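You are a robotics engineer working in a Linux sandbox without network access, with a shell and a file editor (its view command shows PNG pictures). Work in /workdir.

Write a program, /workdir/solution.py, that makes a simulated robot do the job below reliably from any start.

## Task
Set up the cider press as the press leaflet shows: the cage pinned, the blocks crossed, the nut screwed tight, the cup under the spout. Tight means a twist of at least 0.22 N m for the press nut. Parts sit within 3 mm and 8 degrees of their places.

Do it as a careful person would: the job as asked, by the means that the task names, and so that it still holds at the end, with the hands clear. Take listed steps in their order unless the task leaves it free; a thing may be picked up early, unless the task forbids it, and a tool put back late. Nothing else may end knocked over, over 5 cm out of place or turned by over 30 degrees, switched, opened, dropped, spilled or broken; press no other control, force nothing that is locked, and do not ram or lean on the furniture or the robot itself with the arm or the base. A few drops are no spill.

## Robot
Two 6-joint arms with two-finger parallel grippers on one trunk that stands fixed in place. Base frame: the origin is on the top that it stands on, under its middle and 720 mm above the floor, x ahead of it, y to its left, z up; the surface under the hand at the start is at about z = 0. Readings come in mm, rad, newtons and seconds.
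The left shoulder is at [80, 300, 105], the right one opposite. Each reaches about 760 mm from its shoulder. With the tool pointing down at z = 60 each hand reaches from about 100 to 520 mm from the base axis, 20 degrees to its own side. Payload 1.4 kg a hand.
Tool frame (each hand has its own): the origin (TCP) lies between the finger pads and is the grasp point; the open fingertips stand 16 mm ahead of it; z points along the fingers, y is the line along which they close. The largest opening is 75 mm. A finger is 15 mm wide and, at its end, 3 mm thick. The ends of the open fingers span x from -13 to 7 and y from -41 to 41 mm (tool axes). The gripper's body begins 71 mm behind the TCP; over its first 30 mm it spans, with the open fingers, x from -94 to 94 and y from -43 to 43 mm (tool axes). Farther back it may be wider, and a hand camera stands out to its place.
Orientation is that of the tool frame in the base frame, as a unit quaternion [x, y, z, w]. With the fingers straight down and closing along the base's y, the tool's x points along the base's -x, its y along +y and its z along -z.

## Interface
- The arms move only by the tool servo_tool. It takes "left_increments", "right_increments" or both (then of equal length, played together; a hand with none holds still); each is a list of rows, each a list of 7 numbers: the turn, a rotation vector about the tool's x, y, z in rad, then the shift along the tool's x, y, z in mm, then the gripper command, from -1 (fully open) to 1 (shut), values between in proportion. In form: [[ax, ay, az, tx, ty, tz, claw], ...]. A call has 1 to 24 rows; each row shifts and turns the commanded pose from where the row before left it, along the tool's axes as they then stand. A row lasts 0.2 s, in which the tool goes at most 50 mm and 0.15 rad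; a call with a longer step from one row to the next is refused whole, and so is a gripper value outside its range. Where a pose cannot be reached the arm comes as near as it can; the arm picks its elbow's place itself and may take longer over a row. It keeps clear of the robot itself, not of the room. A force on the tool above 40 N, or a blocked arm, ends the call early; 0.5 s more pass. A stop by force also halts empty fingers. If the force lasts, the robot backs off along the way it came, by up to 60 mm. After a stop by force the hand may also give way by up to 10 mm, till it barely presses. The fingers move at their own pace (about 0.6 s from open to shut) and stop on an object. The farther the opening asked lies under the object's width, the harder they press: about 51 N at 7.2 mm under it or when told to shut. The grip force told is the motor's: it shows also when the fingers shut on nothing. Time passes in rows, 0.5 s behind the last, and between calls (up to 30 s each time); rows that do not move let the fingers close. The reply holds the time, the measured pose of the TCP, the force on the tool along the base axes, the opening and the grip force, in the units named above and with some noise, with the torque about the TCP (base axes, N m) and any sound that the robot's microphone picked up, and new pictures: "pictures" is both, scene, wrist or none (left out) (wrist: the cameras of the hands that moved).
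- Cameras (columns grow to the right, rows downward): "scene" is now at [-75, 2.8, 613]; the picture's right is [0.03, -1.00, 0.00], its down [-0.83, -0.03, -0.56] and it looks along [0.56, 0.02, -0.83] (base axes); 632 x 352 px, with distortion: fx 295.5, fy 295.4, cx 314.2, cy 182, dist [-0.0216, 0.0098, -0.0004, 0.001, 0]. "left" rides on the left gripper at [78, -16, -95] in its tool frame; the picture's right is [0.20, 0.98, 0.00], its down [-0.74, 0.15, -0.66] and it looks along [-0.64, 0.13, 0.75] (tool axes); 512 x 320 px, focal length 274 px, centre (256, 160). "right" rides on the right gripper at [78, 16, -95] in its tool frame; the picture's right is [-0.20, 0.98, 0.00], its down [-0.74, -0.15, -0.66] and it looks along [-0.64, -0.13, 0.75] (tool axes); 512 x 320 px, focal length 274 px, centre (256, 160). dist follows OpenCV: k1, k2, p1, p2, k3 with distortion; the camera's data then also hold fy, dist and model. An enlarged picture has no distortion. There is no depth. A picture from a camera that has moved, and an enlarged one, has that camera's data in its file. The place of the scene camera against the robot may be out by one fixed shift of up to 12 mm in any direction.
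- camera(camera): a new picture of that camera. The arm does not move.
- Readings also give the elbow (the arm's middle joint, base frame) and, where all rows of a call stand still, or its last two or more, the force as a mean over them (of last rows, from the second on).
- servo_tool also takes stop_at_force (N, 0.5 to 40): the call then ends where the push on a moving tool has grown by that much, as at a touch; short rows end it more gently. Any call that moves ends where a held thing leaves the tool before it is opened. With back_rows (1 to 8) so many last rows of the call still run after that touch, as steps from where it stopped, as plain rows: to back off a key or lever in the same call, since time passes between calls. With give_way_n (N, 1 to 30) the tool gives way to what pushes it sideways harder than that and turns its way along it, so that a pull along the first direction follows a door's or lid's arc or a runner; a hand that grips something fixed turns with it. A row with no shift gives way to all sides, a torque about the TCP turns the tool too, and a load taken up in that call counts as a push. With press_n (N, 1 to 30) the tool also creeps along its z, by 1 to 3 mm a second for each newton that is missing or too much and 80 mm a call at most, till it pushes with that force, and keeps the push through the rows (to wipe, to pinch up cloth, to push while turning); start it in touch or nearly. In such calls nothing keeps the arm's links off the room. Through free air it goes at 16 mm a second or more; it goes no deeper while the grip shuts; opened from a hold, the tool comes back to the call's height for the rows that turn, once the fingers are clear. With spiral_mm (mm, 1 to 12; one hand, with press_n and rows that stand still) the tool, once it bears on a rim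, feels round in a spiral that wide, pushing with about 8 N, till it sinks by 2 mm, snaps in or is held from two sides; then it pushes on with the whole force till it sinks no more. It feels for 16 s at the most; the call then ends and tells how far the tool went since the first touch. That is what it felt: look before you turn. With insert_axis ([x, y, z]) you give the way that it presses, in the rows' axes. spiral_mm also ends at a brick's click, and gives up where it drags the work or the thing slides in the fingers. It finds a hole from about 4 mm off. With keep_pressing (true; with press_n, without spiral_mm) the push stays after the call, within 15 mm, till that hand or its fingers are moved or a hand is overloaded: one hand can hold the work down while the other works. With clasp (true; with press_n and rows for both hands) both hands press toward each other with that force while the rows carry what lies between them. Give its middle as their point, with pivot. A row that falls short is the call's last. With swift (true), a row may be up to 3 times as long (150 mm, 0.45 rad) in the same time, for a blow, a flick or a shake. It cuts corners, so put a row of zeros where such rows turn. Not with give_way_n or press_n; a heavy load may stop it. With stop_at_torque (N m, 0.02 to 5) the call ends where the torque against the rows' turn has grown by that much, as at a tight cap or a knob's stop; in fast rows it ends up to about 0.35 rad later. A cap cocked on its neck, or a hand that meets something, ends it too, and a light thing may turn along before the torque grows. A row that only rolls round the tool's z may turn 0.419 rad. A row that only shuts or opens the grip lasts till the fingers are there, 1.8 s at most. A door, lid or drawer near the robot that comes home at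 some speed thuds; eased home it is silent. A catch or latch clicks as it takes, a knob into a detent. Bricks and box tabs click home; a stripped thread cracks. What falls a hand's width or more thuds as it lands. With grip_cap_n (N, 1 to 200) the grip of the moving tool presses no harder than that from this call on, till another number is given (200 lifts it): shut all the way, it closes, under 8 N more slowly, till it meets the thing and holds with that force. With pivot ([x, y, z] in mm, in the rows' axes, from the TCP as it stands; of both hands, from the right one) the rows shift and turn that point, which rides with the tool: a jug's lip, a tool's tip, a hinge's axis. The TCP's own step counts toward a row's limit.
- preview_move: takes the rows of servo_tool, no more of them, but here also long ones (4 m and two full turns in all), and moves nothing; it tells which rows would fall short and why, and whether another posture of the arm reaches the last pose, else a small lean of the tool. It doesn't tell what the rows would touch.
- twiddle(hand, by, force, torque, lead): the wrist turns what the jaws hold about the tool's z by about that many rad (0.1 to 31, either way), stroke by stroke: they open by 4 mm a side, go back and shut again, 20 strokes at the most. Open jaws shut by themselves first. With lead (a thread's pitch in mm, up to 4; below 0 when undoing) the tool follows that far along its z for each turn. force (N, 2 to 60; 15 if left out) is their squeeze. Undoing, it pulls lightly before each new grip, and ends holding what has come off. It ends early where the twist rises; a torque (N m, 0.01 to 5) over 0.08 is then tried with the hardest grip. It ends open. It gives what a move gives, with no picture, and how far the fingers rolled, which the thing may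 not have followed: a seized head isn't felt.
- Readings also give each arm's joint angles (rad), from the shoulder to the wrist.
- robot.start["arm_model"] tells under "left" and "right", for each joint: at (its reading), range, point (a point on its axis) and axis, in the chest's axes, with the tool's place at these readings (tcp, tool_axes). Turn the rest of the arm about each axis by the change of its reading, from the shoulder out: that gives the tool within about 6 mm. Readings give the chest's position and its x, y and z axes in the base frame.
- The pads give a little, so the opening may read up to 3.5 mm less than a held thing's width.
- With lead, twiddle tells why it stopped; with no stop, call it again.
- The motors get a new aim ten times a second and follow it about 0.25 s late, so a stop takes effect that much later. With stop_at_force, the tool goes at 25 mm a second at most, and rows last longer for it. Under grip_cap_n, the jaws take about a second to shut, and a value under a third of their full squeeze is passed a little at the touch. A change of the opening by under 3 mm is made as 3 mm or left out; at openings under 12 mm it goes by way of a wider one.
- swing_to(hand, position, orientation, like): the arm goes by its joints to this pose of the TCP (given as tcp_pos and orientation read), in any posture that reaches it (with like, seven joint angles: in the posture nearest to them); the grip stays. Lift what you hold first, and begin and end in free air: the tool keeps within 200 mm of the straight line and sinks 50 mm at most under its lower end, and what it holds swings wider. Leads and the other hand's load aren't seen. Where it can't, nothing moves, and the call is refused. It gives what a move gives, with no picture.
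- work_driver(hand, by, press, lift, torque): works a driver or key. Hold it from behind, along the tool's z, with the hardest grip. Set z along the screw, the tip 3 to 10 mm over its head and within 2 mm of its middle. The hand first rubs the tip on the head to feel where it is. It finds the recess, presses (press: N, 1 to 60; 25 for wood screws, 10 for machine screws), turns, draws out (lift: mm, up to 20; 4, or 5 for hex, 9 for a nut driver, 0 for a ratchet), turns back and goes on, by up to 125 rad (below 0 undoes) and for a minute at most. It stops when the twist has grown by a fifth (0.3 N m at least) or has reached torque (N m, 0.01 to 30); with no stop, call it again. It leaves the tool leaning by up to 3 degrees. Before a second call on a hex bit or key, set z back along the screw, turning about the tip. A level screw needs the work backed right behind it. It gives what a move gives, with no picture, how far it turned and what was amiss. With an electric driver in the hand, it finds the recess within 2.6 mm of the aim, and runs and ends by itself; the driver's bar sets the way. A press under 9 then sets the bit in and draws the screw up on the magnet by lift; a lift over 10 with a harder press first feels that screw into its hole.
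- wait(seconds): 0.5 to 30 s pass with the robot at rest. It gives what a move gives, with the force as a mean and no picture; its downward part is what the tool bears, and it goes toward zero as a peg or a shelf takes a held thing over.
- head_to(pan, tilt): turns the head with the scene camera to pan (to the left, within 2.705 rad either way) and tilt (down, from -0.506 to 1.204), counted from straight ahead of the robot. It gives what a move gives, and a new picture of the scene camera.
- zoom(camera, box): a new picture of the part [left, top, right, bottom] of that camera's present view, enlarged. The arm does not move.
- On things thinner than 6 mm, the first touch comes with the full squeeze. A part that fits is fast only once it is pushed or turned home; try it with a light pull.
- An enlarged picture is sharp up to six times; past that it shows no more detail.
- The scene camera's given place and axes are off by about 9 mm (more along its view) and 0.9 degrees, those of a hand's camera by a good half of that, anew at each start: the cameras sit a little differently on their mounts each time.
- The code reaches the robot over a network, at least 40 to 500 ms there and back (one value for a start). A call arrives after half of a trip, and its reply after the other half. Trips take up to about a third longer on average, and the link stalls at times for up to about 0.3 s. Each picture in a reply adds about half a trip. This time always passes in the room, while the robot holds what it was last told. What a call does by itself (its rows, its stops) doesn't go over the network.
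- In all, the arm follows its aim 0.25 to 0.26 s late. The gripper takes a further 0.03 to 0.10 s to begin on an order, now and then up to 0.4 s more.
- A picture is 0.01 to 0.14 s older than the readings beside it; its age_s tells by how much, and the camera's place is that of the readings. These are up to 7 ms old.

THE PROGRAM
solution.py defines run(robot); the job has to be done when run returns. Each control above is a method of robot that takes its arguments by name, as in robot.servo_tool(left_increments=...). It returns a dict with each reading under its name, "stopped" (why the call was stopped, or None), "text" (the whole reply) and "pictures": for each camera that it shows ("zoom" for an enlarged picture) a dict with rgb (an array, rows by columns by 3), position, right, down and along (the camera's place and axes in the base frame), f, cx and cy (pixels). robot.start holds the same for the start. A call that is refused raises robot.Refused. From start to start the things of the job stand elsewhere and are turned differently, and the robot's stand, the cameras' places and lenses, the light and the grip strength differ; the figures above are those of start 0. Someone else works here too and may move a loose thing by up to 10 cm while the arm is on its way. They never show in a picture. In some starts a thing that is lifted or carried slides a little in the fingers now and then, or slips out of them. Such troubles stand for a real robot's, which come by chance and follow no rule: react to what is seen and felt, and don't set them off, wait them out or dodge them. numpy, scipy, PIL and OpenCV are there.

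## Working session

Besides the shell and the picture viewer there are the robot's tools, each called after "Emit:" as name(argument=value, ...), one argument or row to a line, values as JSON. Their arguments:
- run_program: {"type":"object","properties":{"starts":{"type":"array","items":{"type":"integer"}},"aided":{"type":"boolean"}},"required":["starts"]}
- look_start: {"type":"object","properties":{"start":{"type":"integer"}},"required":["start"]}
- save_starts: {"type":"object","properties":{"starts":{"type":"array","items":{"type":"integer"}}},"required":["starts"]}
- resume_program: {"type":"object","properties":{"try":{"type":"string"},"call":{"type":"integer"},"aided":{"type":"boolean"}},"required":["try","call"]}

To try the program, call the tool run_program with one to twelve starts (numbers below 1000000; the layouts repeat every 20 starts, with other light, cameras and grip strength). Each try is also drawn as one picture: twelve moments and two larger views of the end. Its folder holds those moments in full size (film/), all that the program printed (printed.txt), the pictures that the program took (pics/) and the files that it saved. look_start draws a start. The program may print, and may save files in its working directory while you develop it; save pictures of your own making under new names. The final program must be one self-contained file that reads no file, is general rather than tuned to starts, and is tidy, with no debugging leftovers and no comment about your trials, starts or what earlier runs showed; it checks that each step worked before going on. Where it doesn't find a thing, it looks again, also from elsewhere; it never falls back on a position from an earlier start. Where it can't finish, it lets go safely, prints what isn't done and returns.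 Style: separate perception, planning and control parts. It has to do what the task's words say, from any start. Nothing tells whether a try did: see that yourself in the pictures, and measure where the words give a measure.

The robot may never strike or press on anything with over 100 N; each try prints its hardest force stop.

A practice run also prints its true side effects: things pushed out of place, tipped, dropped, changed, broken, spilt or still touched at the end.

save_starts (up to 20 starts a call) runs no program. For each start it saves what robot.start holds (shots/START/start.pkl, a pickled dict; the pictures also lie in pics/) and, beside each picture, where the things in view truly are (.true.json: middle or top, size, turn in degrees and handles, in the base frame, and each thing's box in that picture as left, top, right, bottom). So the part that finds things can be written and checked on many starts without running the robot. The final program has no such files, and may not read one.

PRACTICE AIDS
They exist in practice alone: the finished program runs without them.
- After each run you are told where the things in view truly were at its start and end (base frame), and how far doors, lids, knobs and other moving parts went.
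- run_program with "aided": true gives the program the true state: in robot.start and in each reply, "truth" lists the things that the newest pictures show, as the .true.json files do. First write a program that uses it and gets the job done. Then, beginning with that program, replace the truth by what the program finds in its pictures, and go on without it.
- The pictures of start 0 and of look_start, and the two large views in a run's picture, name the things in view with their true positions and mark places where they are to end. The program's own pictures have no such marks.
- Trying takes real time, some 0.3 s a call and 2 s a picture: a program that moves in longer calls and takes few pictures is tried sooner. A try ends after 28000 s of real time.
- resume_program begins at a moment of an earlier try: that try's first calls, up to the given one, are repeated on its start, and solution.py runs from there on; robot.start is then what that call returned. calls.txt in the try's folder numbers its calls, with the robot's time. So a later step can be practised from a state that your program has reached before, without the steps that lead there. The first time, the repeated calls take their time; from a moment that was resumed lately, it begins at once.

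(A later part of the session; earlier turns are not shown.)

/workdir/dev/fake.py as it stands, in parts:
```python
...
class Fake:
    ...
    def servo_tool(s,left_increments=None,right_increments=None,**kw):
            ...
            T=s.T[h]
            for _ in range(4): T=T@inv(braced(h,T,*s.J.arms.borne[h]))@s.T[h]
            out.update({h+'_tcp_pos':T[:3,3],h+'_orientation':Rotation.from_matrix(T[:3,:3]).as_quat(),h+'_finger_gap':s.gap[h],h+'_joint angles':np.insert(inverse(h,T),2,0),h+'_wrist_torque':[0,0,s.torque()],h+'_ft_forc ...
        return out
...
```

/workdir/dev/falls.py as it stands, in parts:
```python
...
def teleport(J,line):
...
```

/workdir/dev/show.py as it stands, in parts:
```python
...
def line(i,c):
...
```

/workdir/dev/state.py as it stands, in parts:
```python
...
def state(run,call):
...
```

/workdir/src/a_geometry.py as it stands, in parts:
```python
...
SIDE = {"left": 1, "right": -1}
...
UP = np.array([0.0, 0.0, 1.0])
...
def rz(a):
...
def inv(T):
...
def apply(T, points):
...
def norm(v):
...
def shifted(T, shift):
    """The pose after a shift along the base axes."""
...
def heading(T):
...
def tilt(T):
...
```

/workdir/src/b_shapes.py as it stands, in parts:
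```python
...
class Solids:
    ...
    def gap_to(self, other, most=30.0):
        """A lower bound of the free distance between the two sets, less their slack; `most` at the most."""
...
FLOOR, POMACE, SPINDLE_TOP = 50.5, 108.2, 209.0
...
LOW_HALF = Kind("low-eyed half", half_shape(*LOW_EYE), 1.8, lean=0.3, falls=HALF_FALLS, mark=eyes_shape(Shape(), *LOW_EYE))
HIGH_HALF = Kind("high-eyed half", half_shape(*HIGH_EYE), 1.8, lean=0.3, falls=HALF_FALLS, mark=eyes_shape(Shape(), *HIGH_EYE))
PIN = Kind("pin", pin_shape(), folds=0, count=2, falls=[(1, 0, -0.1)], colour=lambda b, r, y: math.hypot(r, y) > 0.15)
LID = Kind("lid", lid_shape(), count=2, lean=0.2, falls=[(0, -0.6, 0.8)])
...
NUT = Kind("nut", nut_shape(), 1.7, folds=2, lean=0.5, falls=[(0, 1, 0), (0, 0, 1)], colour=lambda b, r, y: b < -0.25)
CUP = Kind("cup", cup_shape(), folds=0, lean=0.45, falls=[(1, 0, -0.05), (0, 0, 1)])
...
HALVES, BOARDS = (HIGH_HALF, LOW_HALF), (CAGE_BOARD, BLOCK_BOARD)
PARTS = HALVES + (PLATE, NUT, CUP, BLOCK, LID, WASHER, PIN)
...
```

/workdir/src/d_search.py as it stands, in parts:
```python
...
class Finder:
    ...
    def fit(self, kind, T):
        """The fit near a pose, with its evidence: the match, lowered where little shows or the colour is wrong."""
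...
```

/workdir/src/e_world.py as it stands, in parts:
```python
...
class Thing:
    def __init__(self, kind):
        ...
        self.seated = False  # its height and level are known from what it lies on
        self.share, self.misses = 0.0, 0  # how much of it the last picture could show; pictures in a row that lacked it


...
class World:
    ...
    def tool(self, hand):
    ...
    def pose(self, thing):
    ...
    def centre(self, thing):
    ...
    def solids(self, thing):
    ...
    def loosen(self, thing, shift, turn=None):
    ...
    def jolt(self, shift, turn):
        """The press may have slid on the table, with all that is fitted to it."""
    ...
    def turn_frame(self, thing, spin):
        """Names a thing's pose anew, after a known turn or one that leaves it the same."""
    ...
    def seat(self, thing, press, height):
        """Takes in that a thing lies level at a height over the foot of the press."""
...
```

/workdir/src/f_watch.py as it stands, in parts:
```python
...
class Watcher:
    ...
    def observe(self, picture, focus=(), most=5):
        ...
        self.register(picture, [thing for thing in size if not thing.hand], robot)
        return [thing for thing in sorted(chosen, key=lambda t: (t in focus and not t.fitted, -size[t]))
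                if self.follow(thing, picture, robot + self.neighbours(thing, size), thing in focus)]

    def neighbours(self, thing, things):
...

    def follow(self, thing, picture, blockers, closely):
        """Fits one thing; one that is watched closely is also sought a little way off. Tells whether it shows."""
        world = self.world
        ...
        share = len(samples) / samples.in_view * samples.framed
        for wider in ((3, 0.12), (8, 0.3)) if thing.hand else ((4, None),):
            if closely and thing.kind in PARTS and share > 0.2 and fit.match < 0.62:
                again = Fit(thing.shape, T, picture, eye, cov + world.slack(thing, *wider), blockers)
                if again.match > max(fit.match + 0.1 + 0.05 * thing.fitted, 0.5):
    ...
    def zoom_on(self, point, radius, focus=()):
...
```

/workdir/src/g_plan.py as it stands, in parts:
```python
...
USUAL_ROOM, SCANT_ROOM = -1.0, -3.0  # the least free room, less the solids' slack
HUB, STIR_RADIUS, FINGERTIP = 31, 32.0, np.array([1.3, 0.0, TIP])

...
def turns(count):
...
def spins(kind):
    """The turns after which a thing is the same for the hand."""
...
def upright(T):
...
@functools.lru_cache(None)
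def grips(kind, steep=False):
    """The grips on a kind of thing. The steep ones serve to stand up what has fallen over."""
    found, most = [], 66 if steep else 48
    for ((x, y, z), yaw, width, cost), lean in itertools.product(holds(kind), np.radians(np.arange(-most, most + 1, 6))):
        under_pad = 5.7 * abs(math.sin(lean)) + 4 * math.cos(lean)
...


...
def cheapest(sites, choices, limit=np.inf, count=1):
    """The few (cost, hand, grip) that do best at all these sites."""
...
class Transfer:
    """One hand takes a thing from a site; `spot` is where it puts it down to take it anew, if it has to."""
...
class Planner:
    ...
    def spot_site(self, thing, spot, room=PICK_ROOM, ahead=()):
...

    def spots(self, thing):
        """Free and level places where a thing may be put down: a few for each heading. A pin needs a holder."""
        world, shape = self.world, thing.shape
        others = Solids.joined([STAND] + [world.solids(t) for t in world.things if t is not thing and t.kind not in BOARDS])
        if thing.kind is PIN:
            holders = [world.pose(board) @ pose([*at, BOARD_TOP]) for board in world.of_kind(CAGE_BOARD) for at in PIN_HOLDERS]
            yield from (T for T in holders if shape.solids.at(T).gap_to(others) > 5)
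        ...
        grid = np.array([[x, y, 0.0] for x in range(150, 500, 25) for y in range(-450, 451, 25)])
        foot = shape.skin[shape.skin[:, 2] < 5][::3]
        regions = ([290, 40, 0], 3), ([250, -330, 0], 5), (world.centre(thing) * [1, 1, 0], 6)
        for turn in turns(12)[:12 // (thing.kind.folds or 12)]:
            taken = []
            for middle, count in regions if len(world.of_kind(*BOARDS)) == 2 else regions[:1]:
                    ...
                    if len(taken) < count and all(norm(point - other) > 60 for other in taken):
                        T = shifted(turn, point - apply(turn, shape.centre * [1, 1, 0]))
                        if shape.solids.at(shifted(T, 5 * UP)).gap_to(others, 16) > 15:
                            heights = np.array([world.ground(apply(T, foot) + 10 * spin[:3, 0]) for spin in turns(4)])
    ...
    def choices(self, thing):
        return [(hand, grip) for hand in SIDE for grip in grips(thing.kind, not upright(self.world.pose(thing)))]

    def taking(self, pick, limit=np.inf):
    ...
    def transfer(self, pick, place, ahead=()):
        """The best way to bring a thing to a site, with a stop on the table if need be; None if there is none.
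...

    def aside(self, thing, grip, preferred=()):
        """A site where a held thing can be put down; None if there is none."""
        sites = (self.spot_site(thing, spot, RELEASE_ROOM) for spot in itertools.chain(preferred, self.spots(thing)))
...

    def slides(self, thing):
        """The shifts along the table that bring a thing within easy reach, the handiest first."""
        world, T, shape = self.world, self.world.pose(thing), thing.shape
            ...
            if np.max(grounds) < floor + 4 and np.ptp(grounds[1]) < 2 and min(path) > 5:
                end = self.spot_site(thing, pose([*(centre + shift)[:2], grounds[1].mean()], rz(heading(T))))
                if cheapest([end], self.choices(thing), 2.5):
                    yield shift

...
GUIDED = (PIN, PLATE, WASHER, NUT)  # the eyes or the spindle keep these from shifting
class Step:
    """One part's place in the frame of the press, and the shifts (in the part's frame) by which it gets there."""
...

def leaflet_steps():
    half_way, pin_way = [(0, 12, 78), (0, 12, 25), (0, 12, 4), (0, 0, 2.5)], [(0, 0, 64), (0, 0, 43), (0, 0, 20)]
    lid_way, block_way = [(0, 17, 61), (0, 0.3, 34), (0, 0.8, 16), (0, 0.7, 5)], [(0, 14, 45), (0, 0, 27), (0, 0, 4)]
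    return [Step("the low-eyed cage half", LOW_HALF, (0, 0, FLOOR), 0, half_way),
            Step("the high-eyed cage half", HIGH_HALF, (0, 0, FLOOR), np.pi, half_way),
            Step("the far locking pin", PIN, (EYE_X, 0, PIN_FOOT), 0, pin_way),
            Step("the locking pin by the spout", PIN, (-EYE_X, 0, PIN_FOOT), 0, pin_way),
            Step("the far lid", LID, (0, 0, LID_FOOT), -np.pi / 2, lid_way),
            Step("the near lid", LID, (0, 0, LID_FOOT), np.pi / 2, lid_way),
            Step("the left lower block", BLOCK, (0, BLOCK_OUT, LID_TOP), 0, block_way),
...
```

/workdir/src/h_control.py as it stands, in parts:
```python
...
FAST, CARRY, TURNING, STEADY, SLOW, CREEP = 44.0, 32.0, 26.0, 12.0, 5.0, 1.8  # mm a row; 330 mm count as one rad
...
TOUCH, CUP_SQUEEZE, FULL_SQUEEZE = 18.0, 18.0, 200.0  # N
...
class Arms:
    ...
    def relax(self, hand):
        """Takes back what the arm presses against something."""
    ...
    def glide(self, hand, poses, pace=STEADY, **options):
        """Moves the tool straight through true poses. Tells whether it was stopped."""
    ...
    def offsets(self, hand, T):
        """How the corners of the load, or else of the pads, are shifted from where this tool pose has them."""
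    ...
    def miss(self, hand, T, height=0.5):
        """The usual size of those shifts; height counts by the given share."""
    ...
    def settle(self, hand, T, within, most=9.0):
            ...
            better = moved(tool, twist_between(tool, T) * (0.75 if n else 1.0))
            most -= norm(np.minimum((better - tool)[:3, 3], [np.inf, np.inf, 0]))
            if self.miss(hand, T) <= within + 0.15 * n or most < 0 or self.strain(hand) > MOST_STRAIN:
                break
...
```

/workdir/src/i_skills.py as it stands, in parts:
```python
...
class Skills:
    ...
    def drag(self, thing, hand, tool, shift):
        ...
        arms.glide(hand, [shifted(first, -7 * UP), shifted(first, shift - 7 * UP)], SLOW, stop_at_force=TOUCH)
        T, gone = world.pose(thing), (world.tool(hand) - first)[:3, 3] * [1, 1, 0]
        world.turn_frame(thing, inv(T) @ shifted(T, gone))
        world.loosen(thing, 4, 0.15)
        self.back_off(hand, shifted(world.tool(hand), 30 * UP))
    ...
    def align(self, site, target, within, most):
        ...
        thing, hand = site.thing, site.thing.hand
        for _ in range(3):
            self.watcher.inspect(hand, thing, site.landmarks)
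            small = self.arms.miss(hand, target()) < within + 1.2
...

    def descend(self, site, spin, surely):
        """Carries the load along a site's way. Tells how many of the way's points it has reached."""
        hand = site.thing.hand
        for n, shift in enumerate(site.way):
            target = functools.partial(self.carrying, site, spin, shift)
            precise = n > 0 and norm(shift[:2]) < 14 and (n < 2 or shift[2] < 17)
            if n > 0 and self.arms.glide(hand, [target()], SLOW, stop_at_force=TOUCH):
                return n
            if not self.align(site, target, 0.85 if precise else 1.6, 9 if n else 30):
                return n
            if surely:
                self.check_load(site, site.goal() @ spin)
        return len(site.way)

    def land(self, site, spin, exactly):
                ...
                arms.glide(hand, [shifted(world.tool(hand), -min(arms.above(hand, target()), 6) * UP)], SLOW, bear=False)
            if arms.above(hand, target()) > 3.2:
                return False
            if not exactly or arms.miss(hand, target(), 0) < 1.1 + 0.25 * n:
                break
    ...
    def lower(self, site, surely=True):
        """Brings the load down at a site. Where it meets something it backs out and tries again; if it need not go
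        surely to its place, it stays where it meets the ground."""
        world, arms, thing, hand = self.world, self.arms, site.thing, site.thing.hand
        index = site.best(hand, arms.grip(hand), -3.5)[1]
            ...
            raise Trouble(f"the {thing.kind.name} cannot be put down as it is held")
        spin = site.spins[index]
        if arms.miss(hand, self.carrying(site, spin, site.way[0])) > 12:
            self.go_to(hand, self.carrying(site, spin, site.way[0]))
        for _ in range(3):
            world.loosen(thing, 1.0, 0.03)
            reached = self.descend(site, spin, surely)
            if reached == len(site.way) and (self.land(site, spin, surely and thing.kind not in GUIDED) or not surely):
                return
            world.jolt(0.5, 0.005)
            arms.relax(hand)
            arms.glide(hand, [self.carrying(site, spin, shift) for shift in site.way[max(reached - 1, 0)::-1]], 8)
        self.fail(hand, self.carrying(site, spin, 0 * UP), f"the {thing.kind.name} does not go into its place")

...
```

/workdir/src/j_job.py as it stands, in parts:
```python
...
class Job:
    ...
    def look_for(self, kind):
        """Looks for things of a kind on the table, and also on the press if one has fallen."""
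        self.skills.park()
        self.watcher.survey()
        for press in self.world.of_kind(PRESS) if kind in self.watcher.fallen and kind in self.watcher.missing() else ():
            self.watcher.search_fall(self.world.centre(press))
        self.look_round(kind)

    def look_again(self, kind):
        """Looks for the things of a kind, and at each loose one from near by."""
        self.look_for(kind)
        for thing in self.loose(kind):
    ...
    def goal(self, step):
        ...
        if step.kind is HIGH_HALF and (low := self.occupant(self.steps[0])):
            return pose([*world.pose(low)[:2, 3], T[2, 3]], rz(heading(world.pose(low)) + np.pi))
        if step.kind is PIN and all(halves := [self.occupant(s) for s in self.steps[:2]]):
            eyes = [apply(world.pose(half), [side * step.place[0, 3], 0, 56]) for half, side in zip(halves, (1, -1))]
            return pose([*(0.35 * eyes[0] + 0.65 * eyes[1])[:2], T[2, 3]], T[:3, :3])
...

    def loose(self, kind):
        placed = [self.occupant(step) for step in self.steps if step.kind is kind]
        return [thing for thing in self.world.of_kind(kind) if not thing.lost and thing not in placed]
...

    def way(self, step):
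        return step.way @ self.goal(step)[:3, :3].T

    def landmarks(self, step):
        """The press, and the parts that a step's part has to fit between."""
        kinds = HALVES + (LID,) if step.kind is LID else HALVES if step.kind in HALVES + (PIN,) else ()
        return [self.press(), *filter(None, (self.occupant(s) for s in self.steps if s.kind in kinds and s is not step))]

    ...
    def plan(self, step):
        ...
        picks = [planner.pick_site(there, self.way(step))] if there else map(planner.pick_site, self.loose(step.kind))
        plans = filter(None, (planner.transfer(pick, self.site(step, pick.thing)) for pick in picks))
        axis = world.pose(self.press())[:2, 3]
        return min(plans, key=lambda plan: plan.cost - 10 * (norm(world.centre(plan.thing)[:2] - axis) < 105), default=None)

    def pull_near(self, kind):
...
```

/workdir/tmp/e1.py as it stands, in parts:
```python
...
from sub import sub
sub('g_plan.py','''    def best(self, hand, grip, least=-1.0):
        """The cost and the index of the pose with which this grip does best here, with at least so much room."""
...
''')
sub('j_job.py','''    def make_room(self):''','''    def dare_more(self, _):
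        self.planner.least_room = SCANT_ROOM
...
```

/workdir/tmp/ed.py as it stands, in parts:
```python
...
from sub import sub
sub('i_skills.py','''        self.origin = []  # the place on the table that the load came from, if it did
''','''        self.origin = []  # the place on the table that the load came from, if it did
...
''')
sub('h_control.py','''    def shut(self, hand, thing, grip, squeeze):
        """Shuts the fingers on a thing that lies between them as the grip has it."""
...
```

```bash
cd /workdir && export OMP_NUM_THREADS=1 OPENBLAS_NUM_THREADS=1 && python3 dev/show.py 012_start42 811 839 | cut -c1-150; python3 dev/show.py 012_start54 835 904 | cut -c1-150
```

```text
811 camera cup* (2.9 -3.8 -2.4) t1/1
 811>lower 
812 t1158 l n21 d474.2 (148.4 -143.6 312.4) F(0 1 -2) g54.6 
813 t1161 l n11 d208.0 (124.7 -144.4 116.0) F(-1 -2 0) g54.3 
814 camera pres (-1.5 -0.4 1.0) cup* (-3.5 3.1 3.9)
815 zoom pres? (-1.5 -0.4 1.0) cup*? (-3.5 3.1 3.9)
816 t1163 l n3 d6.9 (128.1 -144.5 109.7) F(-1 -6 1) g54.3 
817 camera pres (-1.6 -0.4 1.0) cup* (-5.0 2.0 3.3) t1/1
818 zoom pres? (-1.6 -0.4 1.0) cup*? (-5.0 2.0 3.3) t1/1
819 t1165 l n1 d1.9 (129.4 -146.6 109.5) F(-1 -4 2) g54.3 
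820 t1169 l n16 d66.3 (129.2 -145.5 44.7) F(-0 -2 0) g54.3 stop_at_f=18.0 
821 camera pres (-1.5 -0.4 1.0) cup* (-5.1 1.2 2.9) t1/1
822 zoom pres? (-1.5 -0.4 1.0) cup*? (-5.1 1.2 2.9) t1/1
823 t1170 l n2 d2.2 (129.1 -147.1 42.6) F(-0 0 -0) g54.3 
824 t1172 l n1 d1.5 (127.3 -147.1 42.5) F(-1 0 -1) g54.3 
825 t1174 l n9 d27.9 (155.3 -144.8 41.4) F(-0 -2 -0) g54.3 stop_at_f=18.0 
826 camera pres (-1.5 -0.4 1.0) cup* (-4.3 1.4 2.7)
827 zoom pres? (-1.5 -0.4 1.0) cup*? (-4.3 1.4 2.7)
828 t1176 l n2 d2.4 (155.1 -145.0 41.6) F(0 -2 -0) g54.3 
829 t1177 l n1 d1.6 (154.6 -145.9 43.3) F(0 8 -2) g54.3 
 829>land cup
830 t1178 l n2 d2.5 (154.9 -145.9 43.4) F(-1 2 -0) g54.3 stop_at_f=18.0 
831 camera pres (-1.5 -0.4 1.0) cup* (-4.7 1.2 1.9) t1/1
832 zoom pres? (-1.5 -0.4 1.0) cup*? (-4.7 1.2 1.9) t1/1
833 t1180 l n2 d2.8 (154.9 -146.0 42.0) F(-0 1 -0) g54.3 
 833>let_go cup
834 t1181 l n1 d0.0 (154.8 -146.3 41.1) F(1 -1 -1) g72.3 
835 t1184 l n11 d63.1 (132.9 -140.6 96.2) F(-0 1 -1) g72.3 
836 camera pres (-1.5 -0.5 1.0) cup (-5.2 0.7 3.0)
837 zoom pres? (-1.5 -0.5 1.0) cup? (-5.2 0.7 3.0)
 837>review 
838 t1189 l n19 d627.7 (365.7 306.8 399.2) F(1 -1 4) g72.3 
839 zoom  
 839>leave 

835 camera cup* (-6.1 0.4 -2.6) t3/1
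 835>lower 
836 t1331 l n21 d462.1 (176.7 -147.9 304.9) F(0 -1 0) g53.8 
837 t1334 l n13 d208.6 (116.9 -158.6 115.2) F(-0 -2 -1) g53.8 
838 camera pres (-4.3 -1.0 0.6) cup* (-8.5 -1.7 3.4) t2/2
839 zoom pres? (-4.3 -1.0 0.6) cup*? (-8.5 -1.7 3.4) t2/2
840 t1337 l n4 d3.6 (117.2 -156.5 108.0) F(0 -5 2) g53.8 
841 t1338 l n2 d3.5 (117.2 -156.0 109.3) F(-0 1 -2) g53.8 
842 t1340 l n1 d2.5 (116.0 -156.5 111.3) F(1 8 -4) g53.8 
843 camera pres (-4.3 -1.1 0.6) cup* (-9.0 -1.0 3.7) t1/1
844 zoom pres? (-4.3 -1.1 0.6) cup*? (-9.0 -1.0 3.7) t1/1
845 t1345 l n16 d65.6 (115.0 -158.3 52.9) F(-0 -1 -0) g53.8 stop_at_f=18.0 
846 camera pres (-4.2 -1.1 0.7) cup* (-9.7 -2.2 3.2) t1/1
847 zoom pres? (-4.2 -1.1 0.7) cup*? (-9.7 -2.2 3.2) t1/1
848 t1348 l n3 d6.4 (114.6 -157.0 45.5) F(0 4 -1) g53.8 
849 camera pres (-4.2 -1.1 0.6) cup* (-9.9 -1.9 3.4)
850 zoom pres? (-4.2 -1.1 0.6) cup*? (-9.9 -1.9 3.4)
851 t1352 l n9 d27.5 (141.8 -158.3 44.4) F(-1 0 -1) g53.8 stop_at_f=18.0 
852 camera pres (-4.2 -1.1 0.6) cup* (-8.4 -2.8 3.6)
853 zoom pres? (-4.2 -1.1 0.6) cup*? (-8.4 -2.8 3.6)
854 t1354 l n2 d2.7 (143.2 -156.5 44.6) F(-1 -1 1) g53.8 
855 camera pres (-4.2 -1.1 0.6) cup* (-8.8 -2.8 3.3)
856 zoom pres? (-4.2 -1.1 0.6) cup*? (-8.8 -2.8 3.3)
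857 t1356 l n2 d1.5 (143.3 -154.7 45.0) F(-1 -8 -0) g53.8 
858 t1358 l n1 d1.3 (142.6 -154.7 44.6) F(0 -2 -0) g53.8 
859 t1359 l n1 d1.3 (141.4 -155.6 45.4) F(-0 -7 -1) g53.8 
860 t1360 l n1 d1.0 (142.6 -156.0 45.4) F(0 3 -1) g53.8 
 860>land cup
861 t1361 l n1 d2.6 (142.1 -156.8 45.2) F(1 1 -0) g53.8 stop_at_f=18.0 
862 camera pres (-4.3 -1.1 0.6) cup* (-10.1 -2.5 3.2)
863 zoom pres? (-4.3 -1.1 0.6) cup*? (-10.1 -2.5 3.2)
864 t1363 l n1 d2.3 (141.9 -157.1 44.7) F(0 -0 -0) g53.8 
 864>let_go cup
865 t1364 l n1 d0.0 (143.3 -157.2 44.2) F(0 1 0) g71.7 
866 t1367 l n11 d62.5 (115.6 -148.9 95.4) F(0 -2 -0) g71.7 
867 camera pres (-4.2 -1.1 0.6) cup (-10.4 -1.4 3.3)
868 zoom pres? (-4.2 -1.1 0.6) cup? (-10.4 -1.4 3.3)
 868>review 
869 t1374 l n20 d646.3 (365.0 303.4 411.6) F(2 0 5) g71.7 
870 zoom   
 870>do cup
 870>adjust cup cup
 870>take cup right 0.1
871 t1380 r n22 d354.7 (196.1 -132.9 214.0) F(1 3 4) g71.8 
872 t1383 r n9 d116.6 (142.5 -153.6 104.4) F(4 0 1) g71.8 
873 camera cup (-6.5 -1.3 1.6)
874 t1386 r n6 d41.5 (148.6 -149.7 64.0) F(-0 1 1) g71.8 
875 camera cup (-6.1 -1.2 1.5)
876 t1388 r n2 d3.0 (149.9 -152.8 61.4) F(-2 2 0) g71.8 
877 t1390 r n7 d22.2 (149.7 -151.9 41.6) F(-0 -0 2) g71.8 stop_at_f=18.0 
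878 t1391 r n1 d2.5 (148.8 -153.4 38.3) F(-0 -0 0) g71.8 
879 t1393 r n1 d0.0 (149.0 -153.5 37.6) F(0 -1 0) g54.6 grip_cap_=18.0 
880 t1394 r n1 d3.0 (148.8 -154.1 38.3) F(1 0 -2) g54.6 stop_at_f=None 
881 camera cup* (-5.9 -1.7 1.3) 
 881>lower 
882 camera pres (-4.3 -1.0 0.6) cup* (-5.8 -1.8 1.3)
883 zoom pres? (-4.3 -1.0 0.6) cup*? (-5.8 -1.8 1.3)
884 t1397 r n2 d4.9 (146.4 -152.1 42.0) F(2 -0 -1) g54.6 
885 t1398 r n1 d1.9 (144.7 -150.8 42.2) F(2 3 -0) g54.6 
886 t1399 r n1 d1.7 (144.2 -153.2 40.9) F(1 0 0) g54.6 
887 camera pres (-4.4 -1.0 0.6) cup* (-5.0 -2.1 2.0) t1/1
888 zoom pres? (-4.4 -1.0 0.6) cup*? (-5.0 -2.1 2.0) t1/1
 888>land cup
889 t1402 r n2 d3.3 (143.9 -153.4 39.0) F(1 1 0) g54.6 stop_at_f=18.0 
890 camera pres (-4.4 -0.9 0.6) cup* (-5.3 -1.7 1.9) t1/1
891 zoom pres? (-4.4 -0.9 0.6) cup*? (-5.3 -1.7 1.9) t1/1
892 t1406 r n10 d1.5 (143.5 -150.8 38.8) F(0 -1 1) g54.4 
893 camera pres (-4.4 -0.9 0.6) cup* (-4.8 -2.1 1.9) t1/1
894 zoom pres? (-4.4 -0.9 0.6) cup*? (-4.8 -2.1 1.9) t1/1
895 t1410 r n10 d1.4 (143.2 -151.7 38.1) F(1 -0 0) g54.4 
896 camera pres (-4.4 -0.9 0.6) cup* (-5.0 -1.9 1.3) t1/1
897 zoom pres? (-4.4 -0.9 0.6) cup*? (-5.0 -1.9 1.3) t1/1 
 897>let_go cup
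898 t1412 r n1 d0.0 (143.4 -151.8 38.2) F(1 0 0) g72.3 
899 t1415 r n11 d66.1 (141.0 -151.5 101.9) F(0 1 -1) g72.3 
900 camera pres (-4.4 -0.9 0.6) cup (-4.9 -1.8 1.9)
901 zoom pres? (-4.4 -0.9 0.6) cup? (-4.9 -1.8 1.9)
 901>review 
902 t1422 r n22 d352.1 (345.2 -230.0 393.5) F(-1 -2 -6) g72.3 
903 t1425 r n8 d81.6 (360.8 -300.5 415.4) F(-0 -1 3) g72.3 
904 zoom  
 904>leave 
```

```bash
cd /workdir && export OMP_NUM_THREADS=1 OPENBLAS_NUM_THREADS=1 && python3 dev/placed.py 010_start23 010_start29 010_start33 011_start21 011_start25 011_start26 011_start30 011_start38 2>&1 | cut -c1-260
```

```text
Traceback (most recent call last):
  File "/workdir/dev/placed.py", line 20, in <module>
    if s.name==e['label'] and k not in done and k in hist[e['call']]: done[k]=e['call']
                                                     ~~~~^^^^^^^^^^^
IndexError: list index out of range
```

```bash
cd /workdir && export OMP_NUM_THREADS=1 OPENBLAS_NUM_THREADS=1 && sed -i "s/k in hist\[e\['call'\]\]: done\[k\]=e\['call'\]/e['call']<len(hist) and k in hist[e['call']]: done[k]=e['call']/" dev/placed.py && python3 dev/placed.py 010_start23 010_start29 010_start33 011_start21 011_start25 011_start26 011_start30 011_start38 2>&1 | cut -c1-260
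```

```text
low-eyed cage half         true mean (-0.1 0.0 0.0) est-true (-0.4 -0.2 -0.3) sd (0.3 0.3 0.3) end (-0.3 -0.4 -0.4) (0.5 0.3 0.3)
      23:(0 0)>(-2 -1)[674] 29:(-1 0)>(-1 0) 33:(0 0)>(-2 0)[307] 21:(0 0)>(-1 0) 25:(0 0)>(-1 1) 26:(1 -1)>(-1 0)[341] 30:(0 1)>(0 2) 38:(-1 0)>(-1 0)
high-eyed cage half        true mean (-1.0 -0.8 0.0) est-true (-0.1 0.6 -0.3) sd (0.3 0.3 0.3) end (-0.0 0.4 -0.5) (0.4 0.2 0.2)
      23:(0 -2)>(-2 -3)[672, 673] 29:(-1 0)>(-1 0) 33:(-1 -1)>(-3 -1)[310] 21:(-2 -1)>(-2 -1) 25:(-2 -1)>(-1 0)[141] 26:(0 0)>(-1 0) 30:(-1 0)>(-1 1) 38:(-1 -1)>(-1 0)
far locking pin            true mean (-1.4 0.0 0.6) est-true (1.0 -0.1 -0.6) sd (0.6 0.2 0.4) end (0.7 -0.0 -1.0) (0.8 0.5 0.5)
      23:(-1 -1)>(-3 -1)[673, 684] 29:(-2 0)>(-2 0) 33:(-2 0)>(-3 -1)[472] 21:(-2 -1)>(-2 -1) 25:(-2 1)>(-1 1) 26:(-1 0)>(-1 0) 30:(-1 1)>(-1 0) 38:(-2 0)>(-2 0)
locking pin by the spout   true mean (-0.1 0.4 0.6) est-true (-0.7 0.0 -0.2) sd (0.4 0.2 0.2) end (-0.7 0.0 -0.2) (0.4 0.4 0.2)
      23:(1 0)>(-2 -3)[672, 673] 29:(-1 1)>(-0 1) 33:(-0 0)>(-2 0)[307, 310] 21:(-0 1)>(-0 1) 25:(-0 0)>(-0 0) 26:(1 0)>(-0 0) 30:(-0 2)>(-0 2) 38:(-0 -1)>(-0 -1)
far lid                    true mean (0.1 -0.0 0.1) est-true (0.1 -0.0 0.6) sd (0.3 0.2 0.3) end (-0.5 0.1 1.5) (0.5 0.3 0.1)
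      23:(-1 -0)>(0 -0)[673] 29:(0 -0)>(0 -1) 33:(-1 -0)>(-1 -0) 21:(0 1)>(0 1) 25:(0 -1)>(0 -1) 26:(0 -0)>(0 -0) 30:(0 -0)>(1 -0) 38:(0 -0)>(1 -0)
near lid                   true mean (0.7 -0.1 0.1) est-true (-1.0 0.2 0.9) sd (0.6 0.5 0.3) end (-0.7 -0.1 1.0) (0.5 0.4 0.8)
      23:(1 -1)>(3 -0)[364, 662] 29:(2 -0)>(2 -1) 33:(2 -1)>(2 -1) 21:(-0 1)>(-0 1) 25:(-0 -0)>(-0 -0) 26:(1 -0)>(1 -0) 30:(-0 -0)>(-0 -0) 38:(2 -0)>(2 -0)
left lower block           true mean (0.1 0.1 0.4) est-true (-0.1 0.4 0.3) sd (0.6 0.5 0.3) end (-0.0 0.2 -0.1) (0.8 0.3 0.2)
      23:(0 -1)>(-2 1)[893, 899] 29:(2 2)>(0 0)[354, 358] 33:(1 1)>(1 1) 21:(0 0)>(0 0) 25:(0 0)>(0 0) 26:(-1 -1)>(-2 -1) 30:(-1 0)>(-1 0) 38:(0 0)>(1 0)
right lower block          true mean (-0.1 0.4 0.4) est-true (0.2 0.2 0.2) sd (0.9 0.4 0.3) end (0.3 -0.1 0.1) (0.5 0.4 0.6)
      23:(-1 3)>(0 0)[435, 440] 29:(1 0)>(1 0) 33:(2 -1)>(2 -1) 21:(0 0)>(0 0) 25:(-1 0)>(-1 0) 26:(-1 -1)>(-1 -1) 30:(-1 1)>(-1 1) 38:(0 1)>(0 1)
far upper block            true mean (-0.4 0.2 0.4) est-true (0.2 0.0 0.1) sd (0.2 0.3 0.1) end (-3.7 -3.9 -3.2) (10.7 10.3 6.8)
      23:(0 0)>(0 0) 29:(0 0)>(0 0) 33:(-1 1)>(-1 1) 21:(-1 1)>(0 1) 25:(0 1)>(-1 1) 26:(-1 0)>(-2 0) 30:(0 0)>(0 0) 38:(0 -1)>(0 -1)
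near upper block           true mean (0.0 0.1 0.4) est-true (-0.1 -0.2 0.1) sd (0.3 0.3 0.2) end (4.3 -3.7 -2.8) (11.2 10.4 7.0)
      23:(-1 0)>(-2 0) 29:(0 0)>(1 0) 33:(1 0)>(1 -1) 21:(-1 0)>(-1 0) 25:(1 0)>(0 0) 26:(1 0)>(0 -2)[668] 30:(-1 1)>(-1 0) 38:(0 0)>(0 0)
thrust plate               true mean (0.9 -0.1 0.4) est-true (-1.1 0.4 1.3) sd (0.4 0.2 0.2) end (-0.4 0.3 0.5) (0.3 0.2 0.3)
      29:(1 0)>(1 0) 33:(1 -1)>(1 -1) 21:(1 0)>(1 0) 25:(1 0)>(1 0) 26:(1 0)>(0 -1) 30:(1 0)>(1 0) 38:(0 0)>(1 0)
washer                     true mean (0.6 0.0 0.4) est-true (-0.7 0.1 0.6) sd (0.4 0.3 0.3) end (-0.3 0.2 0.1) (0.4 0.3 0.3)
      29:(1 0)>(1 0) 33:(0 1)>(0 0) 21:(0 0)>(0 0) 25:(1 0)>(1 0) 26:(1 0)>(0 -1) 30:(1 -1)>(1 -1) 38:(0 0)>(0 0)
press nut                  true mean (0.0 0.0 -0.7) est-true (-0.6 0.2 1.0) sd (0.2 0.1 0.2) end (-0.5 0.3 0.8) (0.2 0.2 0.1)
      29:(0 0)>(0 0) 33:(0 0)>(0 0) 21:(0 0)>(0 0) 25:(0 0)>(0 0) 26:(0 0)>(0 0) 30:(0 0)>(0 0) 38:(0 0)>(0 0)
cup                        true mean (1.0 0.5 0.0) est-true (-0.6 -0.6 0.2) sd (0.1 0.1 0.1) end (-0.9 -0.6 -0.2) (0.0 0.1 0.2)
      29:(2 1)>(2 1) 33:(0 0)>(0 0)
```

```bash
cd /workdir && export OMP_NUM_THREADS=1 OPENBLAS_NUM_THREADS=1 && cp -r src tmp/src_012 && cat > tmp/edit1.py <<'EOF'
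import sys; sys.path.insert(0,'/workdir/dev'); from sub import sub
# ---- perception: no far search for a held thing that is down among others
sub('e_world.py','''        self.share, self.misses = 0.0, 0  # how much of it the last picture could show; pictures in a row that lacked it
''','''        self.share, self.shown = 0.0, False  # how much of it the last picture could show, and whether it did
        self.misses = 0  # pictures in a row that lacked it
''')
sub('f_watch.py','''        return [thing for thing in sorted(chosen, key=lambda t: (t in focus and not t.fitted, -size[t]))
                if self.follow(thing, picture, robot + self.neighbours(thing, size), thing in focus)]
''','''        for thing in sorted(chosen, key=lambda t: (t in focus and not t.fitted, -size[t])):
            thing.shown = self.follow(thing, picture, robot + self.neighbours(thing, size), thing in focus)
        return [thing for thing in chosen if thing.shown]
''')
sub('f_watch.py','''    def follow(self, thing, picture, blockers, closely):
''','''    def leeways(self, thing, picture):
        """How far off a part may be sought, as (shift, turn). A held one is not where other things' edges would mislead."""
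        if not thing.hand:
            return [(4, None)]
        hemmed = self.world.solids(thing).gap_to(self.neighbours(thing, self.world.things)[0][0], 8) < 6
        return [] if hemmed or (picture.camera == "scene" and thing.shown) else [(3, 0.12), (8, 0.3)]

    def follow(self, thing, picture, blockers, closely):
''')
sub('f_watch.py','''        for wider in ((3, 0.12), (8, 0.3)) if thing.hand else ((4, None),):
            if closely and thing.kind in PARTS and share > 0.2 and fit.match < 0.62:
''','''        for wider in self.leeways(thing, picture) if closely and thing.kind in PARTS and share > 0.2 else ():
            if fit.match < 0.62:
''')
# ---- control
sub('h_control.py','''            most -= norm(np.minimum((better - tool)[:3, 3], [np.inf, np.inf, 0]))
''','''            most -= math.sqrt((self.offsets(hand, better).clip([-np.inf, -np.inf, 0]) ** 2).sum(1).mean())
''')
sub('i_skills.py','''    def descend(self, site, spin, surely):
        """Carries the load along a site's way. Tells how many of the way's points it has reached."""
        hand = site.thing.hand
        for n, shift in enumerate(site.way):
            target = functools.partial(self.carrying, site, spin, shift)
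            precise = n > 0 and norm(shift[:2]) < 14 and (n < 2 or shift[2] < 17)
            if n > 0 and self.arms.glide(hand, [target()], SLOW, stop_at_force=TOUCH):
                return n
            if not self.align(site, target, 0.85 if precise else 1.6, 9 if n else 30):
                return n
            if surely:
                self.check_load(site, site.goal() @ spin)
        return len(site.way)
''','''    def descend(self, site, spin, way, surely):
        """Carries the load along a way to a site. Gives the tool's poses at the points that it has reached."""
        hand, trail = site.thing.hand, []
        for n, shift in enumerate(way):
            target = functools.partial(self.carrying, site, spin, shift)
            precise = n > 0 and norm(shift[:2]) < 14 and (n < 2 or shift[2] < 17)
            if n > 0 and self.arms.glide(hand, [target()], SLOW, stop_at_force=TOUCH):
                break
            if not self.align(site, target, 0.85 if precise else 1.6, 10 if n else 40):
                break
            if surely:
                self.check_load(site, site.goal() @ spin)
            trail.append(self.world.tool(hand))
        return trail
''')
sub('i_skills.py','''            if arms.above(hand, target()) > 3.2:
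                return False
''','''            if arms.above(hand, target()) > 3.2 or arms.miss(hand, target(), 0) > 7:
                return False
''')
sub('i_skills.py','''        """Brings the load down at a site. Where it meets something it backs out and tries again; if it need not go
        surely to its place, it stays where it meets the ground."""
''','''        """Brings the load down at a site. Where it meets something it backs out and tries again, aiming away from the side
        that it had strayed to. If it need not go surely to its place, it stays where it meets the ground."""
''')
sub('i_skills.py','''        spin = site.spins[index]
        if arms.miss(hand, self.carrying(site, spin, site.way[0])) > 12:
            self.go_to(hand, self.carrying(site, spin, site.way[0]))
        for _ in range(3):
            world.loosen(thing, 1.0, 0.03)
            reached = self.descend(site, spin, surely)
            if reached == len(site.way) and (self.land(site, spin, surely and thing.kind not in GUIDED) or not surely):
                return
            world.jolt(0.5, 0.005)
            arms.relax(hand)
            arms.glide(hand, [self.carrying(site, spin, shift) for shift in site.way[max(reached - 1, 0)::-1]], 8)
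''','''        spin, way = site.spins[index], np.array(site.way)
        if arms.miss(hand, self.carrying(site, spin, way[0])) > 12:
            self.go_to(hand, self.carrying(site, spin, way[0]))
        for _ in range(3):
            world.loosen(thing, 1.0, 0.03)
            trail = self.descend(site, spin, way, surely)
            n = min(len(trail), len(way) - 1)
            if len(trail) == len(way) and (self.land(site, spin, surely and thing.kind not in GUIDED) or not surely):
                return
            strayed = arms.offsets(hand, self.carrying(site, spin, site.way[n])).mean(0)[:2]
            if n > 0 and norm(strayed) < 4:
                way[n - 1:n + 1, :2] -= 0.6 * strayed.clip(-2, 2)
            world.jolt(0.5, 0.005)
            arms.relax(hand)
            arms.glide(hand, trail[::-1], 8)
''')
sub('i_skills.py','''        T, gone = world.pose(thing), (world.tool(hand) - first)[:3, 3] * [1, 1, 0]
        world.turn_frame(thing, inv(T) @ shifted(T, gone))
''','''        T, gone = world.pose(thing), (world.tool(hand) - first)[:3, 3] * [1, 1, 0]
        world.turn_frame(thing, inv(T) @ (self.planner.slid(thing, gone) if norm(gone) > 35 else shifted(T, gone)))
''')
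# ---- planning
sub('g_plan.py','''    def slides(self, thing):
''','''    def slid(self, thing, shift):
        """A thing's pose when it lies level after a shift along the table."""
        T = self.world.pose(thing)
        ground = np.median(self.world.ground(apply(T, thing.shape.skin) + shift))
        return pose([*(self.world.centre(thing) + shift)[:2], ground], rz(heading(T)))

    def slides(self, thing):
''')
sub('g_plan.py','''                end = self.spot_site(thing, pose([*(centre + shift)[:2], grounds[1].mean()], rz(heading(T))))
                if cheapest([end], self.choices(thing), 2.5):
''','''                if cheapest([self.spot_site(thing, self.slid(thing, shift))], self.choices(thing), 2.5):
''')
sub('g_plan.py','''def grips(kind, steep=False):
    """The grips on a kind of thing. The steep ones serve to stand up what has fallen over."""
    found, most = [], 66 if steep else 48
''','''def grips(kind, most):
    """The grips on a kind of thing that lean by at most so many degrees."""
    found = []
''')
sub('g_plan.py','''HUB, STIR_RADIUS''','''USUAL_LEAN, RIGHTING_LEAN, ANY_LEAN = 48, 66, 114  # of a grip, in degrees; the last two serve for what has fallen over
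HUB, STIR_RADIUS''')
sub('g_plan.py','''        return [(hand, grip) for hand in SIDE for grip in grips(thing.kind, not upright(self.world.pose(thing)))]
''','''        most = USUAL_LEAN if upright(self.world.pose(thing)) else RIGHTING_LEAN
        return [(hand, grip) for hand in SIDE for grip in grips(thing.kind, most)]
''')
sub('g_plan.py','''    def spots(self, thing):
        """Free and level places where a thing may be put down: a few for each heading. A pin needs a holder."""
''','''    def spots(self, thing, lying=False):
        """Free and level places where a thing may be put down, upright or as it lies: a few for each heading.
        An upright pin needs a holder."""
''')
sub('g_plan.py','''        if thing.kind is PIN:
            holders''','''        if thing.kind is PIN and not lying:
            holders''')
sub('g_plan.py','''        foot = shape.skin[shape.skin[:, 2] < 5][::3]
''','''        stance = pose(R=world.pose(thing)[:3, :3] if lying else None)
        stance = shifted(stance, -apply(stance, shape.centre) * [1, 1, 0] - apply(stance, shape.hull)[:, 2].min() * UP)
        foot = shape.skin[apply(stance, shape.skin)[:, 2] < 5][::3]
''')
sub('g_plan.py','''        for turn in turns(12)[:12 // (thing.kind.folds or 12)]:
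''','''        for turn in turns(12)[:12 if lying else 12 // (thing.kind.folds or 12)]:
''')
sub('g_plan.py','''                        T = shifted(turn, point - apply(turn, shape.centre * [1, 1, 0]))
''','''                        T = shifted(turn @ stance, point)
''')
sub('g_plan.py','''    def aside(self, thing, grip, preferred=()):
''','''    def turning_round(self, pick, place):
        """For a fallen thing that no transfer suits: how to lay it down elsewhere so that one does; None if there is no way."""
        thing, found = pick.thing, []
        firsts = [found[1:] for hand in SIDE
                  for found in cheapest([pick], [(hand, grip) for grip in grips(thing.kind, ANY_LEAN)], count=20)]
        for site in (self.spot_site(thing, spot) for spot in self.spots(thing, lying=True)) if firsts else ():
            for cost, hand, grip in cheapest([site, pick], firsts):
                found += [(cost + later[0], hand, grip, site) for later in cheapest([site], self.choices(thing))]
        return next((Transfer(cost + 2 * self.REGRIP_COST, hand, grip, pick, site.goal())
                     for cost, hand, grip, site in sorted(found, key=lambda f: f[0])[:20] if self.transfer(site, place)), None)

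    def aside(self, thing, grip, preferred=()):
''')
sub('g_plan.py','''def leaflet_steps():
    half_way, pin_way = [(0, 12, 78), (0, 12, 25), (0, 12, 4), (0, 0, 2.5)], [(0, 0, 64), (0, 0, 43), (0, 0, 20)]
    lid_way, block_way = [(0, 17, 61), (0, 0.3, 34), (0, 0.8, 16), (0, 0.7, 5)], [(0, 14, 45), (0, 0, 27), (0, 0, 4)]
    return [Step("the low-eyed cage half", LOW_HALF, (0, 0, FLOOR), 0, half_way),
            Step("the high-eyed cage half", HIGH_HALF, (0, 0, FLOOR), np.pi, half_way),
''','''def leaflet_steps():
    """The halves are aimed a little beyond their places, as they settle toward the arm when it lets go."""
    half_way, pin_way = [(0, 12, 78), (0, 12, 25), (0, 12, 4)], [(0, 0, 64), (0, 0, 43), (0, 0, 20)]
    lid_way, block_way = np.array([(0, 17, 61), (0, 0.2, 34), (0, 0.5, 16), (0, 0.5, 5)]), [(0, 14, 45), (0, 0, 27), (0, 0, 4)]
    return [Step("the low-eyed cage half", LOW_HALF, (0, 0, FLOOR), 0, half_way + [(0.6, 0, 2.5)]),
            Step("the high-eyed cage half", HIGH_HALF, (0, 0, FLOOR), np.pi, half_way + [(-0.6, 0, 2.5)]),
''')
sub('g_plan.py','''np.pi / 2, lid_way),
            Step("the left''','''np.pi / 2, lid_way + (0, 0.6, 0)),
            Step("the left''')
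# ---- job
sub('j_job.py','''            return pose([*world.pose(low)[:2, 3], T[2, 3]], rz(heading(world.pose(low)) + np.pi))
        if step.kind is PIN and all(halves := [self.occupant(s) for s in self.steps[:2]]):
''','''            return pose([*(0.7 * world.pose(low) + 0.3 * T)[:2, 3], T[2, 3]], rz(heading(world.pose(low)) + np.pi))
        if step.kind is PIN and all(halves := self.halves()):
''')
sub('j_job.py','''    def loose(self, kind):
''','''    def halves(self):
        return [self.occupant(step) for step in self.steps if step.kind in HALVES]

    def loose(self, kind):
''')
sub('j_job.py','''    def way(self, step):
        return step.way @ self.goal(step)[:3, :3].T
''','''    def way(self, step):
        """The shifts by which a part comes to its place. A lid has to pass both the spindle and the cage."""
        goal, aside = self.goal(step), np.zeros(3)
        if step.kind is LID and all(halves := self.halves()):
            aside[:2] = 0.5 * np.mean([(self.world.pose(half) - goal)[:2, 3] for half in halves], axis=0)
        return step.way @ goal[:3, :3].T + aside
''')
sub('j_job.py','''        plans = filter(None, (planner.transfer(pick, self.site(step, pick.thing)) for pick in picks))
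        axis = world.pose(self.press())[:2, 3]
        return min(plans, key=lambda plan: plan.cost - 10 * (norm(world.centre(plan.thing)[:2] - axis) < 105), default=None)
''','''        axis, plans = world.pose(self.press())[:2, 3], []
        for pick in picks:
            place = self.site(step, pick.thing)
            plans.append(planner.transfer(pick, place) or (not upright(pick.goal()) and planner.turning_round(pick, place)))
        return min(filter(None, plans), default=None,
                   key=lambda plan: plan.cost - 10 * (norm(world.centre(plan.thing)[:2] - axis) < 105))
''')
sub('j_job.py','''        for _ in range(3):
            self.planner.least_room''','''        for _ in range(4):
            self.planner.least_room''')
sub('j_job.py','''        self.skills.park()
        things = [self.press()] + [thing for thing in map(self.occupant, self.steps) if thing]
        self.watcher.zoom_on(apply(self.world.pose(self.press()), [-30, 0, 110]), 130, things)
        for step in self.steps:
            thing = self.occupant(step)
            if thing and not thing.seated and step.kind not in (PIN, NUT):
                if abs(self.height(thing) - step.place[2, 3]) < 2.8 and tilt(self.world.pose(thing)) < 0.05:
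                    self.world.seat(thing, self.press(), step.place[2, 3])
''','''        world, press = self.world, self.press()
        self.skills.park()
        if cup := self.occupant(self.steps[-1]):
            world.loosen(cup, 2.0)
            self.watcher.zoom_on(world.centre(cup) + [20, 0, 0], 60, [press, cup])
        self.watcher.zoom_on(apply(world.pose(press), [-30, 0, 110]), 130, [press, *filter(None, map(self.occupant, self.steps))])
        for step in self.steps:
            thing = self.occupant(step)
            if thing and not thing.seated and step.kind not in (PIN, NUT):
                off, lean = abs(self.height(thing) - step.place[2, 3]), tilt(world.pose(thing))
                if off < 2.8 and lean < 0.05 or (step.kind is CUP and off < 6 and lean < 0.1):
                    world.seat(thing, press, step.place[2, 3])
''')
EOF
python3 tmp/edit1.py && grep -n "def pose" -A8 src/a_geometry.py | head -14; grep -n "grips(" src/*.py dev/*.py | grep -v "^src/g_plan" | head; cd dev; (timeout 560 python3 falls.py half 0 16 > ../tmp/f0.txt 2>&1 &) ; (timeout 300 python3 falls.py pin 0 16; timeout 200 python3 falls.py cup 0 10 ) 2>&1 | tail -40; sleep 20; cat ../tmp/f0.txt
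```

```text
51:def pose(p=(0, 0, 0), R=None):
52-    T = np.eye(4)
53-    T[:3, 3] = p
54-    if R is not None:
55-        T[:3, :3] = R
56-    return T
57-
58-
59-def inv(T):
dev/places.py:7:            for cost,h,g in cheapest([site],[(hand,g) for g in grips(st.kind)]):
dev/plan0.py:14:  print({k.name:len(grips(k)) for k in PARTS}, forward('right',PARK)[:3,3])
dev/plan0.py:24:            if tr is None: line+=' NO PLAN pick %d place %d'%tuple(len(cheapest([s],[(h,g) for h in SIDE for g in grips(th.kind)],count=3)) for s in (P.pick_site(th),site)); break
dev/plan1.py:17:                for g in grips(th.kind):
dev/t7.py:15:print(Counter((round(np.degrees(np.arcsin(-g.tool[2,0]))),round(heading(g.tool@pose(R=ry(np.pi))),2)) for g in grips(NUT,True) if g.width==31 and g.tool[2,0]<-0.4).keys())
FAIL L15 [145. 277.   7.] z[-0.8  0.6] no pin is found within 2s
pin 0 15/16
cup 0 10/10
FAIL L5 [384. 198.  52.] z[ 0.9 -0.4] no high-eyed half is f 1s
half 0 15/16
```

```bash
cd /workdir/dev && export OMP_NUM_THREADS=1 OPENBLAS_NUM_THREADS=1 && cat > ../tmp/q6.py <<'EOF'
import sys; sys.path.insert(0,'/workdir/dev')
exec(open('/workdir/dev/state.py').read())
exec('def teleport'+open('/workdir/dev/falls.py').read().split('def teleport')[1].split('def scene')[0])
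R,J,LOG,EV=state('012_start43',91); line=[]; teleport(J,line); t0=time.process_time()
try: J.bring(J.steps[0])
except Trouble as e: line.append(str(e))
print(line,time.process_time()-t0)
EOF
python3 ../tmp/q6.py; (timeout 520 python3 falls.py half 0 40 1 > ../tmp/f0.txt 2>&1 &) ; (timeout 250 python3 falls.py half 1 16; timeout 200 python3 falls.py nut 0 12 ) 2>&1 | tail -40; sleep 20; cat ../tmp/f0.txt
```

```text
['take(l8.9)', 'put@[400. 350.] t90', 'take(l4.6)', 'put@[150. -25.] t0', 'take(r0.8)', 'put@[ 299. -126.] t0'] 8.025212488000001
FAIL L17 [408. 274.  51.] z[1.  0.1] no high-eyed half is f 1s
FAIL L16 [337. 347.  51.] z[0.6 0.8] no high-eyed half is f 1s
FAIL L16 [310. 310.  51.] z[0.9 0.4] no high-eyed half is f 1s
FAIL L1 [355. 296.  51.] z[ 1.  -0.1] no high-eyed half is f 1s
FAIL L11 [347. 416.  53.] z[0.3 0.9] no low-eyed half is fo 1s
FAIL L15 [346. 523.  43.] z[0.6 0.8] no low-eyed half is fo 1s
FAIL L16 [322. 277.  51.] z[-0.8 -0.7] no high-eyed half is f 1s
FAIL L7 [233. 469.  43.] z[0.1 1. ] no low-eyed half is fo 1s
FAIL L2 [328. 285.  51.] z[-0.4 -0.9] no high-eyed half is f 1s
FAIL L1 [395. 306.  51.] z[-0.8 -0.5] no high-eyed half is f 1s
FAIL L4 [346. 506.  43.] z[-0.7  0.7] no low-eyed half is fo 1s
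half 1 5/16
FAIL L17 [ 388. -504.   25.] z[-0.2  1. ] no nut is found within 4s
FAIL L12 [ 434. -465.   25.] z[0.8 0.7] no nut is found within 4s
FAIL L9 [ 424. -486.   25.] z[0. 1.] no nut is found within 5s
FAIL L8 [ 395. -493.   25.] z[ 0.8 -0.6] no nut is found within 4s
FAIL L17 [ 450. -421.   25.] z[-0.1 -1. ] no nut is found within 4s
FAIL L2 [ 396. -377.   25.] z[-0.8 -0.6] no nut is found within 4s
FAIL L14 [ 421. -495.   25.] z[-1.   0.1] no nut is found within 4s
FAIL L11 [ 457. -321.   25.] z[-1.  -0.3] no nut is found within 5s
FAIL L15 [ 341. -468.   25.] z[-0.7 -0.7] no nut is found within 4s
FAIL L18 [ 435. -405.   25.] z[0. 1.] no nut is found within 4s
FAIL L16 [ 457. -478.   25.] z[-0. -1.] no nut is found within 5s
FAIL L15 [ 438. -511.   25.] z[0.8 0.7] no nut is found within 4s
nut 0 0/12
FAIL L13 [276. 303.  42.] z[-1.   0.2] no high-eyed half is f 1s
FAIL L15 [335. 285.  52.] z[-0.9  0.5] no high-eyed half is f 1s
FAIL L0 [314. 311.  52.] z[-0.9  0.4] no high-eyed half is f 1s
```

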